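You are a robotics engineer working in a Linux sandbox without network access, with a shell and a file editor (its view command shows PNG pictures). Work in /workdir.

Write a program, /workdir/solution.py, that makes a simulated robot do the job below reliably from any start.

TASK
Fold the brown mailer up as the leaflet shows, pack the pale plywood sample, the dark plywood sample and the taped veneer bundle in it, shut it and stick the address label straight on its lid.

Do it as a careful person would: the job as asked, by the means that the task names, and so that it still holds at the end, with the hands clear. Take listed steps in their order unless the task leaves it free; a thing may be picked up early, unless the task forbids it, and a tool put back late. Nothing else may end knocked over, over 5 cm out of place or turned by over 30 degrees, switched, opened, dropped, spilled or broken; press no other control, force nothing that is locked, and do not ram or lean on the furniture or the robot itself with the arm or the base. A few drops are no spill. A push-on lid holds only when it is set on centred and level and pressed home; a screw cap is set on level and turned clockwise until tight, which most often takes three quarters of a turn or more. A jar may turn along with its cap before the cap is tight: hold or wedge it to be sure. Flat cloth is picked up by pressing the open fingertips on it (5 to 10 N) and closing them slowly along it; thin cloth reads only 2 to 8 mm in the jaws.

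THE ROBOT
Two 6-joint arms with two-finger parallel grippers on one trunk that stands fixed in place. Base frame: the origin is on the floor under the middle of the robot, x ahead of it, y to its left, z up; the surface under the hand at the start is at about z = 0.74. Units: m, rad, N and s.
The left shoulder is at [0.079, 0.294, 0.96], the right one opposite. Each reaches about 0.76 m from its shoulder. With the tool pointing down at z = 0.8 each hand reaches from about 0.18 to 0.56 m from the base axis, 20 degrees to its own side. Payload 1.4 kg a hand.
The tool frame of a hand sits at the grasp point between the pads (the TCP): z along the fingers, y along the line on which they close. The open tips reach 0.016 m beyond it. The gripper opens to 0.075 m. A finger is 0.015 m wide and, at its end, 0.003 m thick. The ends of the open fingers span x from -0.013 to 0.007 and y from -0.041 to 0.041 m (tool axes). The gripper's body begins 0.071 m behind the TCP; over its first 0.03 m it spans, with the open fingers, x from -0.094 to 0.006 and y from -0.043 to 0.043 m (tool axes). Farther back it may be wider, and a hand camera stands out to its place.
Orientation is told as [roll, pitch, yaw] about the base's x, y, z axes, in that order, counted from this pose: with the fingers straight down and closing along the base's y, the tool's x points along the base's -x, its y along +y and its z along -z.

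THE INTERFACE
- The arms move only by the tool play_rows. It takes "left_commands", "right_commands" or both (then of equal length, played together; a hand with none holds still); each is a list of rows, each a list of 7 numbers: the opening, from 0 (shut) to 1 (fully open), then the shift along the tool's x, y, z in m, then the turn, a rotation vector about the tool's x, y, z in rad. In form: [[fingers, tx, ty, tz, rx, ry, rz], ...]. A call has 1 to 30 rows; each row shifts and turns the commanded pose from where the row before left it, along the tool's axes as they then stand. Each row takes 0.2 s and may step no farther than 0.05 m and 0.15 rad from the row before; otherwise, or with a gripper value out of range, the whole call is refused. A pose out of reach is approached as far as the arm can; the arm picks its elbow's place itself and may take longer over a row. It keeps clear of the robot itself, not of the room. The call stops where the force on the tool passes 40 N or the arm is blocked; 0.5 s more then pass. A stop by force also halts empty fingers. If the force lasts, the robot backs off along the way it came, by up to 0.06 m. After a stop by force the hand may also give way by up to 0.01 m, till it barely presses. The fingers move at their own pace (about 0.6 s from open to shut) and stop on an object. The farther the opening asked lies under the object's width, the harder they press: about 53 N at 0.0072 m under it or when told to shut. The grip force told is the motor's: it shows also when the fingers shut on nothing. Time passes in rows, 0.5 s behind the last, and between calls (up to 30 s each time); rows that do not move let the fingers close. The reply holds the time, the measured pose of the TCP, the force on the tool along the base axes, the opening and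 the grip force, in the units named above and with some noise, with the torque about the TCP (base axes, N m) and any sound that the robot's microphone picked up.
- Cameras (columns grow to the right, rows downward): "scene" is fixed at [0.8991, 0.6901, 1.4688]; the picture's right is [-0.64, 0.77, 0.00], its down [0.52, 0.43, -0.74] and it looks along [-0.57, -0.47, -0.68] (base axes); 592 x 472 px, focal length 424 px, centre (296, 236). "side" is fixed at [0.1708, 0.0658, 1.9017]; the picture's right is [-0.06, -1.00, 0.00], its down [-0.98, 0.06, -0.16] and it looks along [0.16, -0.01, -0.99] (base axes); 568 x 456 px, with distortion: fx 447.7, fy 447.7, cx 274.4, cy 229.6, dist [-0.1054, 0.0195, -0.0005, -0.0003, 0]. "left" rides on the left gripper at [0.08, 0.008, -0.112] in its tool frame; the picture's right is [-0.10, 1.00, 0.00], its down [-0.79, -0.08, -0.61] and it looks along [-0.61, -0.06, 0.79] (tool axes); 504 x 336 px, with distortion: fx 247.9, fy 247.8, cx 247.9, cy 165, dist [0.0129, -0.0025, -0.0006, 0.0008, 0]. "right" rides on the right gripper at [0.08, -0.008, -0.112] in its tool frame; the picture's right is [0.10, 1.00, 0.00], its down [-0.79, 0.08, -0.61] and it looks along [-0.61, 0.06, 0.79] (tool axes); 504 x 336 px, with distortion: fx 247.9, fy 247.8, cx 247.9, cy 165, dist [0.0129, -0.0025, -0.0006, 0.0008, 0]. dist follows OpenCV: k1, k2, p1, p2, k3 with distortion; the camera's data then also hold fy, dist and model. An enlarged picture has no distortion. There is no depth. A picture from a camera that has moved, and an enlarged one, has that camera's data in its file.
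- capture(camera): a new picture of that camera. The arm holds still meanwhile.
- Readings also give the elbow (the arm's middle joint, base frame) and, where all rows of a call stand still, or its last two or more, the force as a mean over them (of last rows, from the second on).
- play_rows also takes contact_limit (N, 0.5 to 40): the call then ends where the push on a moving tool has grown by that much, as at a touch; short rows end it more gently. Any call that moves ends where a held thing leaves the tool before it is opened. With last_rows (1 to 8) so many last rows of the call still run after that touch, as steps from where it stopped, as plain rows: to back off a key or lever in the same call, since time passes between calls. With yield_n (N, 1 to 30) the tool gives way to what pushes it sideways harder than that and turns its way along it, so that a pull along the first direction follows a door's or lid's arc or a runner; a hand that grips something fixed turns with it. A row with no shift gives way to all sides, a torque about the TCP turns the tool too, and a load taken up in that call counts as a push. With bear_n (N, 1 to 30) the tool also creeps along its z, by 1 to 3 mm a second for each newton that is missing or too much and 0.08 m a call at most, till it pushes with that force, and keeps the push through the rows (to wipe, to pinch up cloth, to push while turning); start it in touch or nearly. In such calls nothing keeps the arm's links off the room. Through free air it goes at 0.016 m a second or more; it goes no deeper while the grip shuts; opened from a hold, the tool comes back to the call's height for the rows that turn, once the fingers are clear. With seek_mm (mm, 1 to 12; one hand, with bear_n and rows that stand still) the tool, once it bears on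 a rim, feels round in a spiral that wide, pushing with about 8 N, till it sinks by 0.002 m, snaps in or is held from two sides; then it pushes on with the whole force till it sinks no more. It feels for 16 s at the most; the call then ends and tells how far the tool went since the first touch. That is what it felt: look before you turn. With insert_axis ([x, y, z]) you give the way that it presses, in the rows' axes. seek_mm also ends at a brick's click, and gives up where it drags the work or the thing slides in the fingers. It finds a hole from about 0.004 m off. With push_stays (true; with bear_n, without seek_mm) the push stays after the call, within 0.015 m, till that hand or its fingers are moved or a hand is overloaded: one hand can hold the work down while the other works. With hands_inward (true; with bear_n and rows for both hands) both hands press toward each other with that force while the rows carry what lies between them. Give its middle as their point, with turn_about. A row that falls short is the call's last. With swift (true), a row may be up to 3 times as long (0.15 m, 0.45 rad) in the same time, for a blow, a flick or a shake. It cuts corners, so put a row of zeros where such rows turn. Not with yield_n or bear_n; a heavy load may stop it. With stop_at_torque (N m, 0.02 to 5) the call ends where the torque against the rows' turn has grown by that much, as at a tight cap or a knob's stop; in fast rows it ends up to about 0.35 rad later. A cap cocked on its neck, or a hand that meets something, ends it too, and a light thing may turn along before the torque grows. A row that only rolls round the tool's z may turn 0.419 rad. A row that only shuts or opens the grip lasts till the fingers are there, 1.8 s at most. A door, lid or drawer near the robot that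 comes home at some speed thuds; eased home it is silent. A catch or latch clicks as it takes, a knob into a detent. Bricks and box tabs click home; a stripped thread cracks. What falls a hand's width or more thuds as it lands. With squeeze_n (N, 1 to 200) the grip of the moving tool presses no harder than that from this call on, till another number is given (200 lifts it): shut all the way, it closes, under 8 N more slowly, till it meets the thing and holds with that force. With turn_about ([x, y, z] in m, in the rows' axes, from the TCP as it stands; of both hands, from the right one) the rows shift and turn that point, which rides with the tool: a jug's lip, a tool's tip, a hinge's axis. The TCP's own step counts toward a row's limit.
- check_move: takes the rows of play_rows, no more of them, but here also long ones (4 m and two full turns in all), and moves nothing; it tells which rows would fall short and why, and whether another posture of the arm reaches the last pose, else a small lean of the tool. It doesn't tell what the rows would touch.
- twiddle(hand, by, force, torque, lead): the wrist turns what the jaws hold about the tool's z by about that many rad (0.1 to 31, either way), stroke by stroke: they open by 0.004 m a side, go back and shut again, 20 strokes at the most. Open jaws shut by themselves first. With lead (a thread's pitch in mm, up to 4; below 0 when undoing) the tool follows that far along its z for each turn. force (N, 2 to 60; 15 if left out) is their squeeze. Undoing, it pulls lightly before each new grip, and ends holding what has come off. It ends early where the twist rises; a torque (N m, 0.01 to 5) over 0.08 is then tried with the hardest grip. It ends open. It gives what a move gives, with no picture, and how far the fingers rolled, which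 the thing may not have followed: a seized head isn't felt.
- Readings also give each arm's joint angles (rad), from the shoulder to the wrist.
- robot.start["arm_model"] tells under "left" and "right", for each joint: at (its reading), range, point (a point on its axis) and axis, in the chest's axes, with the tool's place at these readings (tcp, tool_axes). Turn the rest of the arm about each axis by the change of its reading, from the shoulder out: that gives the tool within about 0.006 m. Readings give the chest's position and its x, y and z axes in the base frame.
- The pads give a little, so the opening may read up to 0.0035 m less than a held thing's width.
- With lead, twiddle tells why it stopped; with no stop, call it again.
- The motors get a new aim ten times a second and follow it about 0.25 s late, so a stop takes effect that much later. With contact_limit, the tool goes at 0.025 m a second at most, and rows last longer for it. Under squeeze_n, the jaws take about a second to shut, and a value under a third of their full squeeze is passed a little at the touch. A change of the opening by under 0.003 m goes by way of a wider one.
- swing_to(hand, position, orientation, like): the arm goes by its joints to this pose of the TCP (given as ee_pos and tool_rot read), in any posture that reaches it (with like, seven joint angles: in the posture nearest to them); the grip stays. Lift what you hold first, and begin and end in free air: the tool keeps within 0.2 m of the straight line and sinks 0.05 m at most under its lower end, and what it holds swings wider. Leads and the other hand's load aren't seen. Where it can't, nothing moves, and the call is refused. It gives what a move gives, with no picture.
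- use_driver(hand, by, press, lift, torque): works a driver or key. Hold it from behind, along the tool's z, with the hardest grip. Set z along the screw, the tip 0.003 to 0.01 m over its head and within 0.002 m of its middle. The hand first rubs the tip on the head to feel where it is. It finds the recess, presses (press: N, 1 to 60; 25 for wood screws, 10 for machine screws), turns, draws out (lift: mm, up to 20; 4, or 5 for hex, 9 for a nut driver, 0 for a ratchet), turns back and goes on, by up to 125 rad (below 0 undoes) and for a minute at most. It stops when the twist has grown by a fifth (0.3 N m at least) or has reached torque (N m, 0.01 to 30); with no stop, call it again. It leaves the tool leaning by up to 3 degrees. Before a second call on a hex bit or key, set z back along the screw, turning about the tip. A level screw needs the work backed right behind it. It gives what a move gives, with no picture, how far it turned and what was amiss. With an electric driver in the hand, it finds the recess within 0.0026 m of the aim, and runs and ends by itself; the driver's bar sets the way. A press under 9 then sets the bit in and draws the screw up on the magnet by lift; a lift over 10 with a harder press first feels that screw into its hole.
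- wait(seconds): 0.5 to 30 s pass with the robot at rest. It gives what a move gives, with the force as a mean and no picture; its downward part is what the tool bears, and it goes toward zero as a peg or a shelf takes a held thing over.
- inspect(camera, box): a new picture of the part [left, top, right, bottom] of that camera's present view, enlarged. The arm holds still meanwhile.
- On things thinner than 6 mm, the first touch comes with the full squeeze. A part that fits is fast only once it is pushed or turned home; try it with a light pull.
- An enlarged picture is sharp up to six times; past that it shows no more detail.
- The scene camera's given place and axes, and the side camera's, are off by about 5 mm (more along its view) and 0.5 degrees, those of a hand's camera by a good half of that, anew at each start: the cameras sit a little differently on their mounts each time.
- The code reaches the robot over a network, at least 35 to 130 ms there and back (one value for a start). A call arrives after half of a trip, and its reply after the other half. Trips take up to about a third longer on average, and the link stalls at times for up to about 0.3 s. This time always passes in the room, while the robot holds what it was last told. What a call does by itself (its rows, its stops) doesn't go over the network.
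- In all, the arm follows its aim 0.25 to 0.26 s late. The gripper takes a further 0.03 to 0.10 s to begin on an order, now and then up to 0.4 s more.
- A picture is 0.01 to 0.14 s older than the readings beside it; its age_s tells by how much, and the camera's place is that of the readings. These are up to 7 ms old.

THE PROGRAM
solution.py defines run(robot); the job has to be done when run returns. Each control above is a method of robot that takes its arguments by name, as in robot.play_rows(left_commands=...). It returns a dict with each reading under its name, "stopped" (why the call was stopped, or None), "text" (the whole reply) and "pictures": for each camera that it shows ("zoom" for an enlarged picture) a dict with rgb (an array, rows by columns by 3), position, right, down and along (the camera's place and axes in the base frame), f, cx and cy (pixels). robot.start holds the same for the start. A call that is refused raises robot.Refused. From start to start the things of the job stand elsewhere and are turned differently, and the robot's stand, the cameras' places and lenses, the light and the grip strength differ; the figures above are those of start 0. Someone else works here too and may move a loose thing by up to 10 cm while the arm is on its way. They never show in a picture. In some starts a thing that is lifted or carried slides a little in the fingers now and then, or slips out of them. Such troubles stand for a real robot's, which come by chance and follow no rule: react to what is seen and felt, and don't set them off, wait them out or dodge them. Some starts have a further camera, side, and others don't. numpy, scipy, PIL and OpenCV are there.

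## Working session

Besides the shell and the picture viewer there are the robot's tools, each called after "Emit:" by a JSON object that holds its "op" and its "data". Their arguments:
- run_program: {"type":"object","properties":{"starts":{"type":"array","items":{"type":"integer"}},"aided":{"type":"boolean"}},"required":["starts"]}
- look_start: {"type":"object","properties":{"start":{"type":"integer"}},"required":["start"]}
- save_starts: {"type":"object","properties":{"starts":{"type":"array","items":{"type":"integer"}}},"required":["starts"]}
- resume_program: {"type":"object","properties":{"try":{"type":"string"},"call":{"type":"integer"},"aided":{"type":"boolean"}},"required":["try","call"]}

Start 0 reads:
t: 0.0
left_ee_pos: [0.3472, 0.1861, 0.9561]
left_tool_rot: [-0.009, -0.004, -0.002]
left_force: [-0.5, -0.4, -0.9]
left_wrist_torque: [0.0, 0.01, -0.04]
left_opening: 0.075
left_grasp_force: 0.0
left_joint angles: [0.328, 0.297, 0.0, 1.576, 1.264, 1.562, 0.326]
left_elbow: [0.1492, 0.2666, 1.213]
right_ee_pos: [0.3207, -0.0901, 0.9564]
right_tool_rot: [0.01, -0.002, 0.002]
right_force: [0.6, 1.2, 0.1]
right_wrist_torque: [0.0, -0.03, -0.02]
right_opening: 0.075
right_grasp_force: 0.1
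right_joint angles: [0.6, 0.374, 0.0, 1.473, 1.288, 1.564, 0.599]
right_elbow: [0.1572, -0.235, 1.2091]
chest position: [-0.0001, -0.0, 0.96]
chest axes: [[1.0, 0.0, 0.0], [0.0, 1.0, 0.0], [0.0, 0.0, 1.0]]
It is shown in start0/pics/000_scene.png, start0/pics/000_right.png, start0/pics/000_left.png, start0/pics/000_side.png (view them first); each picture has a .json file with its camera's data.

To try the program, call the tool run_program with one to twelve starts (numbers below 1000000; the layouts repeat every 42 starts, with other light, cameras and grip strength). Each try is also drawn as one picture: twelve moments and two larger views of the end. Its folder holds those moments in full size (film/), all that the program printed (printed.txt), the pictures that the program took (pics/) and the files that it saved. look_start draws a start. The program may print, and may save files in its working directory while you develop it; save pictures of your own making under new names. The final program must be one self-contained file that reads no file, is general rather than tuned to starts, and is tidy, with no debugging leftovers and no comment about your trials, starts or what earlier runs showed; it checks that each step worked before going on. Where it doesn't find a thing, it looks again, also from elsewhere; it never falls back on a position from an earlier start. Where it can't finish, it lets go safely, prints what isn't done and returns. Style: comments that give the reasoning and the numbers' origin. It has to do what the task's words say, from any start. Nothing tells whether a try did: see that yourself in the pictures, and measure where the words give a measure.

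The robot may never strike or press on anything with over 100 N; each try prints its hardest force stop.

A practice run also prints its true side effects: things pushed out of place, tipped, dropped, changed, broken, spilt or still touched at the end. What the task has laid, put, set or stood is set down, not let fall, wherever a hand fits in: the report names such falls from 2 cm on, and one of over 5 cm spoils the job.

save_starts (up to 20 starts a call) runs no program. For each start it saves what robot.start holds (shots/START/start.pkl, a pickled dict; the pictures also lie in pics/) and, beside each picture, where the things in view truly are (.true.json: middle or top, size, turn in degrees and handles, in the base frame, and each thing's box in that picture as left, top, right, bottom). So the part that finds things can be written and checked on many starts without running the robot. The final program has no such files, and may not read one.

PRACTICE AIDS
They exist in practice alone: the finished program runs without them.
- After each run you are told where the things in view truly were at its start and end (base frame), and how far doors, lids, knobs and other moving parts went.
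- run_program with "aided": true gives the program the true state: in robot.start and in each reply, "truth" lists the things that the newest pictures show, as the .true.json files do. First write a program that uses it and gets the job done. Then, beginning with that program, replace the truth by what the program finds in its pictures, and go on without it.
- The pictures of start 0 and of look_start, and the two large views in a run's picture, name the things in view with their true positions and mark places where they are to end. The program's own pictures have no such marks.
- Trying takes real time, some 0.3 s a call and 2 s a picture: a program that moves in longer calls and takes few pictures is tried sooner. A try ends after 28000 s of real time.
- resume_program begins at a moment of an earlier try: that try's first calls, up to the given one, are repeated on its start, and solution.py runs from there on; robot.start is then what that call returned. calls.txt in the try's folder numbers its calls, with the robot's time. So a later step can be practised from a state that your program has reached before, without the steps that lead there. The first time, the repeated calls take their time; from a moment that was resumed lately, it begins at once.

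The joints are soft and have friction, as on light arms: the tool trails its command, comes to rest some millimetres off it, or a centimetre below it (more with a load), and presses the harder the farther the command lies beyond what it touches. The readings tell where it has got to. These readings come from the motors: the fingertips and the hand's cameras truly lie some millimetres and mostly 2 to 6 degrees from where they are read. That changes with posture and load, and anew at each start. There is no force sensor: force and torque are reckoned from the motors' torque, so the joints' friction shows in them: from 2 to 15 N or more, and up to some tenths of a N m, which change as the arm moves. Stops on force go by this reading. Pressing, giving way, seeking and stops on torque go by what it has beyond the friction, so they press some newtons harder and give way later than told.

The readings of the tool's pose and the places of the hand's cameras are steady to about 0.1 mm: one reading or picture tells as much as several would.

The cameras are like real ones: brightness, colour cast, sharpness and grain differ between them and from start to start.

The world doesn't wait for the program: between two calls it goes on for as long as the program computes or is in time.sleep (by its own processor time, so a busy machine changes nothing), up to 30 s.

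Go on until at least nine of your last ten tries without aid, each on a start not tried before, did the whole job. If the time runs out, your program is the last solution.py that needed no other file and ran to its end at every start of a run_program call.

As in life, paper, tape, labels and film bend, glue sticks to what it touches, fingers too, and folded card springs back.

```bash
cd /workdir; ls -laR . | head -50; cat start0/pics/*.json; nproc; free -g; python3 -c "import cv2, scipy, numpy; print(cv2.__version__, scipy.__version__, numpy.__version__)"
```

```text
.:
total 16
drwxr-xr-x  4 agent agent 4096 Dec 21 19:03 .
drwxr-xr-x 22 root  root  4096 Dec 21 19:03 ..
drwxr-xr-x  2 agent agent 4096 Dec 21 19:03 pics
drwxr-xr-x  3 agent agent 4096 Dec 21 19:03 start0

./pics:
total 8
drwxr-xr-x 2 agent agent 4096 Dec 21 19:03 .
drwxr-xr-x 4 agent agent 4096 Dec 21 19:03 ..

./start0:
total 12
drwxr-xr-x 3 agent agent 4096 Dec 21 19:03 .
drwxr-xr-x 4 agent agent 4096 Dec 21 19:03 ..
drwxr-xr-x 2 agent agent 4096 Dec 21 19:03 pics

./start0/pics:
total 1284
drwxr-xr-x 2 agent agent   4096 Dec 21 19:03 .
drwxr-xr-x 3 agent agent   4096 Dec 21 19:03 ..
-rw-r--r-- 1 agent agent    276 Jan  1  1970 000_left.json
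-rw-r--r-- 1 agent agent 227375 Jan  1  1970 000_left.png
-rw-r--r-- 1 agent agent    276 Jan  1  1970 000_right.json
-rw-r--r-- 1 agent agent 235757 Jan  1  1970 000_right.png
-rw-r--r-- 1 agent agent    196 Jan  1  1970 000_scene.json
-rw-r--r-- 1 agent agent 471353 Jan  1  1970 000_scene.png
-rw-r--r-- 1 agent agent    279 Jan  1  1970 000_side.json
-rw-r--r-- 1 agent agent 345982 Jan  1  1970 000_side.png
{"position": [0.2666, 0.194, 1.0673], "right": [0.0979, 0.9952, -0.0086], "down": [0.7856, -0.0719, 0.6146], "along": [0.611, -0.067, -0.7888], "f": 247.9, "cx": 247.9, "cy": 165.0, "fy": 247.8, "dist": [0.0129, -0.0025, -0.0006, 0.0008, 0], "model": "radial", "age_s": 0.025}{"position": [0.2404, -0.0996, 1.0676], "right": [-0.1012, 0.9948, 0.0108], "down": [0.786, 0.0733, 0.614], "along": [0.6099, 0.0707, -0.7893], "f": 247.9, "cx": 247.9, "cy": 165.0, "fy": 247.8, "dist": [0.0129, -0.0025, -0.0006, 0.0008, 0], "model": "radial", "age_s": 0.034}{"position": [0.8991, 0.6901, 1.4688], "right": [-0.6408, 0.7677, 0.0], "down": [0.519, 0.4331, -0.7369], "along": [-0.5658, -0.4722, -0.676], "f": 424.5, "cx": 296.0, "cy": 236.0, "age_s": 0.108}{"position": [0.1708, 0.0658, 1.9017], "right": [-0.0583, -0.9983, 0.0], "down": [-0.9848, 0.0575, -0.1639], "along": [0.1636, -0.0096, -0.9865], "f": 447.7, "cx": 274.4, "cy": 229.6, "fy": 447.7, "dist": [-0.1054, 0.0195, -0.0005, -0.0003, 0], "model": "radial", "age_s": 0.078}2
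               total        used        free      shared  buff/cache   available
Mem:               3           0           3           0           0           3
Swap:              0           0           0
4.12.0 1.16.1 2.3.5
```

View /workdir/start0/pics/000_scene.png

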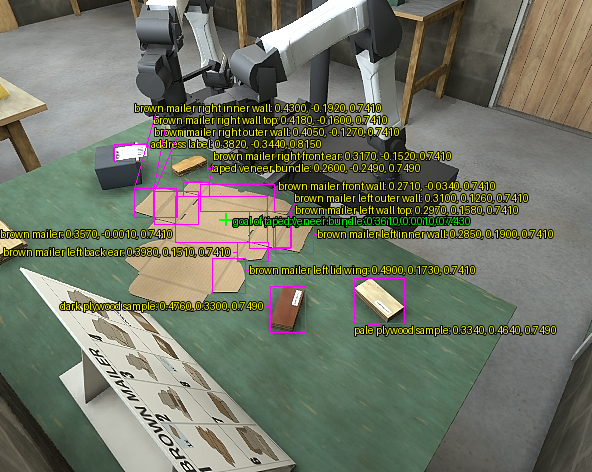

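View /workdir/start0/pics/000_side.png

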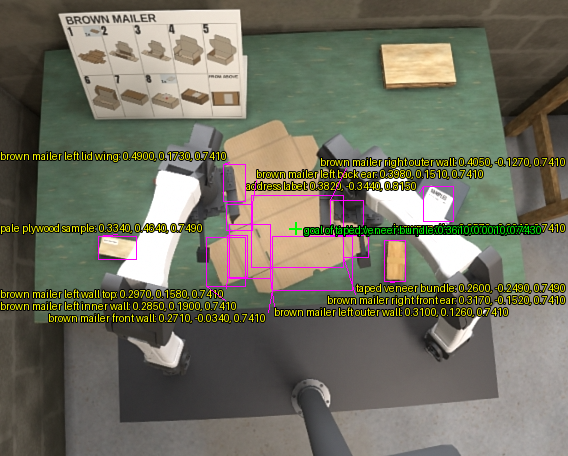

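View /workdir/start0/pics/000_left.png

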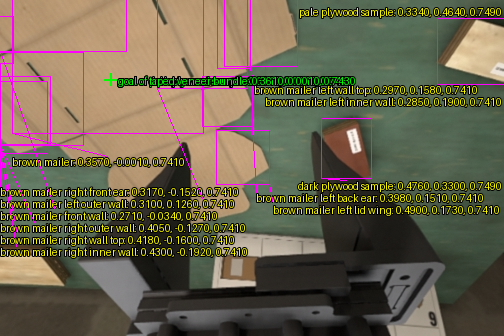

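View /workdir/start0/pics/000_right.png

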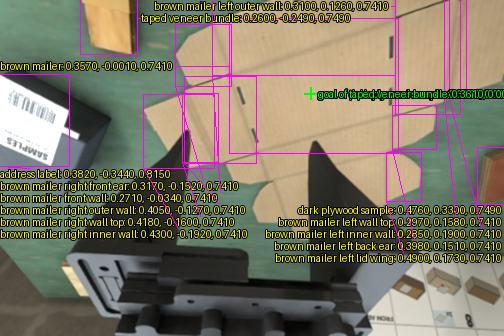

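Emit:
{"op": "save_starts", "data": {"starts": [0,1,2,3,4,5,6,7,8,9,10,11,12,13,14,15,16,17,18,19]}}

```text
shots/0: start.pkl, pics/000_scene.true.json, pics/000_right.true.json, pics/000_left.true.json, pics/000_side.true.json
shots/1: start.pkl, pics/000_scene.true.json, pics/000_right.true.json, pics/000_left.true.json, pics/000_side.true.json
shots/2: start.pkl, pics/000_scene.true.json, pics/000_right.true.json, pics/000_left.true.json, pics/000_side.true.json
shots/3: start.pkl, pics/000_scene.true.json, pics/000_right.true.json, pics/000_left.true.json, pics/000_side.true.json
shots/4: start.pkl, pics/000_scene.true.json, pics/000_right.true.json, pics/000_left.true.json, pics/000_side.true.json
shots/5: start.pkl, pics/000_scene.true.json, pics/000_right.true.json, pics/000_left.true.json, pics/000_side.true.json
shots/6: start.pkl, pics/000_scene.true.json, pics/000_right.true.json, pics/000_left.true.json, pics/000_side.true.json
shots/7: start.pkl, pics/000_scene.true.json, pics/000_right.true.json, pics/000_left.true.json, pics/000_side.true.json
shots/8: start.pkl, pics/000_scene.true.json, pics/000_right.true.json, pics/000_left.true.json, pics/000_side.true.json
shots/9: start.pkl, pics/000_scene.true.json, pics/000_right.true.json, pics/000_left.true.json, pics/000_side.true.json
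shots/10: start.pkl, pics/000_scene.true.json, pics/000_right.true.json, pics/000_left.true.json, pics/000_side.true.json
shots/11: start.pkl, pics/000_scene.true.json, pics/000_right.true.json, pics/000_left.true.json, pics/000_side.true.json
shots/12: start.pkl, pics/000_scene.true.json, pics/000_right.true.json, pics/000_left.true.json, pics/000_side.true.json
shots/13: start.pkl, pics/000_scene.true.json, pics/000_right.true.json, pics/000_left.true.json, pics/000_side.true.json
shots/14: start.pkl, pics/000_scene.true.json, pics/000_right.true.json, pics/000_left.true.json, pics/000_side.true.json
shots/15: start.pkl, pics/000_scene.true.json, pics/000_right.true.json, pics/000_left.true.json, pics/000_side.true.json
shots/16: start.pkl, pics/000_scene.true.json, pics/000_right.true.json, pics/000_left.true.json, pics/000_side.true.json
shots/17: start.pkl, pics/000_scene.true.json, pics/000_right.true.json, pics/000_left.true.json, pics/000_side.true.json
shots/18: start.pkl, pics/000_scene.true.json, pics/000_right.true.json, pics/000_left.true.json, pics/000_side.true.json
shots/19: start.pkl, pics/000_scene.true.json, pics/000_right.true.json, pics/000_left.true.json, pics/000_side.true.json
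```

Emit:
{"op": "save_starts", "data": {"starts": [20,21,22,23,24,25,26,27,28,29,30,31,32,33,34,35,36,37,38,39]}}

```text
shots/20: start.pkl, pics/000_scene.true.json, pics/000_right.true.json, pics/000_left.true.json, pics/000_side.true.json
shots/21: start.pkl, pics/000_scene.true.json, pics/000_right.true.json, pics/000_left.true.json, pics/000_side.true.json
shots/22: start.pkl, pics/000_scene.true.json, pics/000_right.true.json, pics/000_left.true.json, pics/000_side.true.json
shots/23: start.pkl, pics/000_scene.true.json, pics/000_right.true.json, pics/000_left.true.json, pics/000_side.true.json
shots/24: start.pkl, pics/000_scene.true.json, pics/000_right.true.json, pics/000_left.true.json, pics/000_side.true.json
shots/25: start.pkl, pics/000_scene.true.json, pics/000_right.true.json, pics/000_left.true.json, pics/000_side.true.json
shots/26: start.pkl, pics/000_scene.true.json, pics/000_right.true.json, pics/000_left.true.json, pics/000_side.true.json
shots/27: start.pkl, pics/000_scene.true.json, pics/000_right.true.json, pics/000_left.true.json, pics/000_side.true.json
shots/28: start.pkl, pics/000_scene.true.json, pics/000_right.true.json, pics/000_left.true.json, pics/000_side.true.json
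shots/29: start.pkl, pics/000_scene.true.json, pics/000_right.true.json, pics/000_left.true.json, pics/000_side.true.json
shots/30: start.pkl, pics/000_scene.true.json, pics/000_right.true.json, pics/000_left.true.json, pics/000_side.true.json
shots/31: start.pkl, pics/000_scene.true.json, pics/000_right.true.json, pics/000_left.true.json, pics/000_side.true.json
shots/32: start.pkl, pics/000_scene.true.json, pics/000_right.true.json, pics/000_left.true.json, pics/000_side.true.json
shots/33: start.pkl, pics/000_scene.true.json, pics/000_right.true.json, pics/000_left.true.json, pics/000_side.true.json
shots/34: start.pkl, pics/000_scene.true.json, pics/000_right.true.json, pics/000_left.true.json, pics/000_side.true.json
shots/35: start.pkl, pics/000_scene.true.json, pics/000_right.true.json, pics/000_left.true.json, pics/000_side.true.json
shots/36: start.pkl, pics/000_scene.true.json, pics/000_right.true.json, pics/000_left.true.json, pics/000_side.true.json
shots/37: start.pkl, pics/000_scene.true.json, pics/000_right.true.json, pics/000_left.true.json, pics/000_side.true.json
shots/38: start.pkl, pics/000_scene.true.json, pics/000_right.true.json, pics/000_left.true.json, pics/000_side.true.json
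shots/39: start.pkl, pics/000_scene.true.json, pics/000_right.true.json, pics/000_left.true.json, pics/000_side.true.json
```

```bash
cd /workdir; ls shots/0 shots/0/pics; cat shots/0/pics/000_scene.true.json; echo; python3 -c "
import pickle
s=pickle.load(open('shots/0/start.pkl','rb'))
for k,v in s.items():
    if k=='pictures':
        for c,p in v.items(): print(c,{a:(b if a!='rgb' else b.shape) for a,b in p.items()})
    else: print(k,repr(v))
"
```

```text
shots/0:
pics
start.pkl

shots/0/pics:
000_left.json
000_left.png
000_left.true.json
000_right.json
000_right.png
000_right.true.json
000_scene.json
000_scene.png
000_scene.true.json
000_side.json
000_side.png
000_side.true.json
{"time_s": 0.0, "things": [{"name": "brown mailer", "centre": [0.357, -0.001, 0.741], "size": [0.206, 0.123, 0.003], "yaw": -69.0, "tilt": 0, "foot_top_z": [0.74, 0.743], "box": [175, 196, 267, 242]}, {"name": "pale plywood sample", "centre": [0.334, 0.464, 0.749], "size": [0.1, 0.048, 0.018], "yaw": 77.0, "tilt": 0, "foot_top_z": [0.74, 0.758], "box": [354, 278, 404, 323]}, {"name": "brown mailer inside", "top": [0.361, 0.001, 0.743], "size": [0.162, 0.096], "yaw": -69.0}, {"name": "dark plywood sample", "centre": [0.476, 0.33, 0.749], "size": [0.1, 0.048, 0.018], "yaw": -155.0, "tilt": 0, "foot_top_z": [0.74, 0.758], "box": [270, 286, 305, 332]}, {"name": "taped veneer bundle", "centre": [0.26, -0.249, 0.749], "size": [0.101, 0.048, 0.018], "yaw": -9.0, "tilt": 0, "foot_top_z": [0.74, 0.758], "box": [171, 155, 207, 177]}, {"name": "address label", "centre": [0.382, -0.344, 0.815], "size": [0.066, 0.09, 0.0], "yaw": -123.0, "tilt": 0, "foot_top_z": [0.814, 0.816], "box": [114, 144, 147, 161]}, {"name": "brown mailer right front ear", "centre": [0.317, -0.152, 0.741], "handles": [[0.328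, -0.172, 0.741]], "moves": "turns", "axis": [-0.94, -0.35, 0.0], "pivot": [0.305, -0.127, 0.741], "now": -0.0, "shut_open": [90.0, 0.0], "box": [183, 182, 209, 196]}, {"name": "brown mailer left wall top", "centre": [0.297, 0.158, 0.741], "moves": "turns", "axis": [0.94, 0.35, 0.0], "pivot": [0.298, 0.155, 0.741], "now": 0.0, "shut_open": [90.0, 0.0], "box": [273, 217, 291, 247]}, {"name": "brown mailer left inner wall", "centre": [0.285, 0.19, 0.741], "handles": [[0.277, 0.212, 0.741]], "moves": "turns", "axis": [0.94, 0.35, 0.0], "pivot": [0.296, 0.161, 0.741], "now": 0.0, "shut_open": [90.0, 0.0], "box": [275, 218, 313, 253]}, {"name": "brown mailer left back ear", "centre": [0.398, 0.151, 0.741], "handles": [[0.386, 0.17, 0.741]], "moves": "turns", "axis": [0.94, 0.35, 0.0], "pivot": [0.41, 0.126, 0.741], "now": 0.0, "shut_open": [90.0, 0.0], "box": [237, 242, 268, 261]}, {"name": "brown mailer left outer wall", "centre": [0.31, 0.126, 0.741], "moves": "turns", "axis": [0.94, 0.35, 0.0], "pivot": [0.321, 0.096, 0.741], "now": 0.0, "shut_open": [90.0, 0.0], "box": [249, 211, 290, 248]}, {"name": "brown mailer front wall", "centre": [0.271, -0.034, 0.741], "moves": "turns", "axis": [-0.35, 0.94, 0.0], "pivot": [0.3, -0.023, 0.741], "now": 0.0, "shut_open": [90.0, 0.0], "box": [200, 184, 274, 211]}, {"name": "brown mailer right outer wall", "centre": [0.405, -0.127, 0.741], "moves": "turns", "axis": [-0.94, -0.35, 0.0], "pivot": [0.394, -0.097, 0.741], "now": 0.0, "shut_open": [90.0, 0.0], "box": [154, 191, 198, 224]}, {"name": "brown mailer right wall top", "centre": [0.418, -0.16, 0.741], "moves": "turns", "axis": [-0.94, -0.35, 0.0], "pivot": [0.416, -0.156, 0.741], "now": 0.0, "shut_open": [90.0, 0.0], "box": [153, 191, 177, 217]}, {"name": "brown mailer left lid wing",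 "centre": [0.49, 0.173, 0.741], "handles": [[0.494, 0.199, 0.741]], "moves": "turns", "axis": [0.94, 0.35, 0.0], "pivot": [0.496, 0.15, 0.741], "now": 0.0, "shut_open": [90.0, 0.0], "box": [212, 258, 245, 293]}, {"name": "brown mailer right inner wall", "centre": [0.43, -0.192, 0.741], "handles": [[0.438, -0.213, 0.741]], "moves": "turns", "axis": [-0.94, -0.35, 0.0], "pivot": [0.419, -0.163, 0.741], "now": 0.0, "shut_open": [90.0, 0.0], "box": [134, 188, 176, 217]}]}
stopped None
text 't: 0.0\nleft_ee_pos: [0.3472, 0.1861, 0.9561]\nleft_tool_rot: [-0.009, -0.004, -0.002]\nleft_force: [-0.5, -0.4, -0.9]\nleft_wrist_torque: [0.0, 0.01, -0.04]\nleft_opening: 0.075\nleft_grasp_force: 0.0\nleft_joint angles: [0.328, 0.297, 0.0, 1.576, 1.264, 1.562, 0.326]\nleft_elbow: [0.1492, 0.2666, 1.213]\nright_ee_pos: [0.3207, -0.0901, 0.9564]\nright_tool_rot: [0.01, -0.002, 0.002]\nright_force: [0.6, 1.2, 0.1]\nright_wrist_torque: [0.0, -0.03, -0.02]\nright_opening: 0.075\nright_grasp_force: 0.1\nright_joint angles: [0.6, 0.374, 0.0, 1.473, 1.288, 1.564, 0.599]\nright_elbow: [0.1572, -0.235, 1.2091]\nchest position: [-0.0001, -0.0, 0.96]\nchest axes: [[1.0, 0.0, 0.0], [0.0, 1.0, 0.0], [0.0, 0.0, 1.0]]'
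t 0.0
left_ee_pos [0.3472, 0.1861, 0.9561]
left_tool_rot [-0.009, -0.004, -0.002]
left_force [-0.5, -0.4, -0.9]
left_wrist_torque [0.0, 0.01, -0.04]
left_opening 0.075
left_grasp_force 0.0
left_joint angles [0.328, 0.297, 0.0, 1.576, 1.264, 1.562, 0.326]
left_elbow [0.1492, 0.2666, 1.213]
right_ee_pos [0.3207, -0.0901, 0.9564]
right_tool_rot [0.01, -0.002, 0.002]
right_force [0.6, 1.2, 0.1]
right_wrist_torque [0.0, -0.03, -0.02]
right_opening 0.075
right_grasp_force 0.1
right_joint angles [0.6, 0.374, 0.0, 1.473, 1.288, 1.564, 0.599]
right_elbow [0.1572, -0.235, 1.2091]
chest position [-0.0001, -0.0, 0.96]
chest axes [[1.0, 0.0, 0.0], [0.0, 1.0, 0.0], [0.0, 0.0, 1.0]]
scene {'position': array([0.8991, 0.6901, 1.4688]), 'right': array([-0.6408,  0.7677,  0.    ]), 'down': array([ 0.519 ,  0.4331, -0.7369]), 'along': array([-0.5658, -0.4722, -0.676 ]), 'f': 424.5, 'cx': 296.0, 'cy': 236.0, 'age_s': 0.108, 'rgb': (472, 592, 3)}
right {'position': array([ 0.2404, -0.0996,  1.0676]), 'right': array([-0.1012,  0.9948,  0.0108]), 'down': array([0.786 , 0.0733, 0.614 ]), 'along': array([ 0.6099,  0.0707, -0.7893]), 'f': 247.9, 'cx': 247.9, 'cy': 165.0, 'fy': 247.8, 'dist': array([ 0.0129, -0.0025, -0.0006,  0.0008,  0.    ]), 'model': 'radial', 'age_s': 0.034, 'rgb': (336, 504, 3)}
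left {'position': array([0.2666, 0.194 , 1.0673]), 'right': array([ 0.0979,  0.9952, -0.0086]), 'down': array([ 0.7856, -0.0719,  0.6146]), 'along': array([ 0.611 , -0.067 , -0.7888]), 'f': 247.9, 'cx': 247.9, 'cy': 165.0, 'fy': 247.8, 'dist': array([ 0.0129, -0.0025, -0.0006,  0.0008,  0.    ]), 'model': 'radial', 'age_s': 0.025, 'rgb': (336, 504, 3)}
side {'position': array([0.1708, 0.0658, 1.9017]), 'right': array([-0.0583, -0.9983,  0.    ]), 'down': array([-0.9848,  0.0575, -0.1639]), 'along': array([ 0.1636, -0.0096, -0.9865]), 'f': 447.7, 'cx': 274.4, 'cy': 229.6, 'fy': 447.7, 'dist': array([-0.1054,  0.0195, -0.0005, -0.0003,  0.    ]), 'model': 'radial', 'age_s': 0.078, 'rgb': (456, 568, 3)}
arm_model {'left': {'at': [0.32742, 0.29723, 0.0, 1.57603, 1.26275, 1.56277, 0.3255], 'range': [[-2.58309, 3.01942], [-1.53589, 2.05949], [0.0, 0.0], [0.03491, 3.05433], [-1.53589, 1.53589], [0.03491, 3.10669], [-2.05949, 2.05949]], 'point': [[0.06, 0.3, -0.0409], [0.0789, 0.2935, 0.0], [0.0789, 0.2935, 0.0], [0.1521, 0.2687, 0.2524], [0.3905, 0.1877, 0.2368], [0.4283, 0.1749, 0.163], [0.391, 0.1872, 0.1275]], 'axis': [[0.0, 0.0, -1.0], [0.3217, 0.9468, 0.0], [0.0, 0.0, 0.0], [0.3217, 0.9468, 0.0], [0.3217, 0.9468, 0.0], [0.9468, -0.3217, 0.0056], [-0.0028, 0.0094, 1.0]], 'slides': [False, False, False, False, False, False, False], 'tcp': [0.3474, 0.1861, -0.0037], 'tool_axes': [[-1.0, 0.002, -0.0028], [0.002, 1.0, -0.0094], [0.0028, -0.0094, -1.0]]}, 'right': {'at': [0.60022, 0.37333, 0.0, 1.47376, 1.28753, 1.56294, 0.59778], 'range': [[-2.58309, 3.01942], [-1.53589, 2.05949], [0.0, 0.0], [0.03491, 3.05433], [-1.53589, 1.53589], [0.03491, 3.10669], [-2.05949, 2.05949]], 'point': [[0.06, -0.3, -0.0409], [0.0765, -0.2887, 0.0], [0.0765, -0.2887, 0.0], [0.156, -0.2343, 0.2458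], [0.364, -0.0919, 0.2367], [0.397, -0.0693, 0.163], [0.3645, -0.0913, 0.1274]], 'axis': [[0.0, 0.0, 1.0], [-0.5648, 0.8252, 0.0], [0.0, 0.0, 0.0], [-0.5648, 0.8252, 0.0], [-0.5648, 0.8252, 0.0], [-0.8252, -0.5648, -0.007], [0.0014, 0.0104, -0.9999]], 'slides': [False, False, False, False, False, False, False], 'tcp': [0.3206, -0.09, -0.0036], 'tool_axes': [[-1.0, -0.0024, -0.0014], [-0.0024, 0.9999, 0.0104], [0.0014, 0.0104, -0.9999]]}}
```

Emit:
{"op": "save_starts", "data": {"starts": [40,41,42,43,84,85]}}

```text
shots/40: start.pkl, pics/000_scene.true.json, pics/000_right.true.json, pics/000_left.true.json, pics/000_side.true.json
shots/41: start.pkl, pics/000_scene.true.json, pics/000_right.true.json, pics/000_left.true.json, pics/000_side.true.json
shots/42: start.pkl, pics/000_scene.true.json, pics/000_right.true.json, pics/000_left.true.json, pics/000_side.true.json
shots/43: start.pkl, pics/000_scene.true.json, pics/000_right.true.json, pics/000_left.true.json, pics/000_side.true.json
shots/84: start.pkl, pics/000_scene.true.json, pics/000_right.true.json, pics/000_left.true.json, pics/000_side.true.json
shots/85: start.pkl, pics/000_scene.true.json, pics/000_right.true.json, pics/000_left.true.json, pics/000_side.true.json
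```

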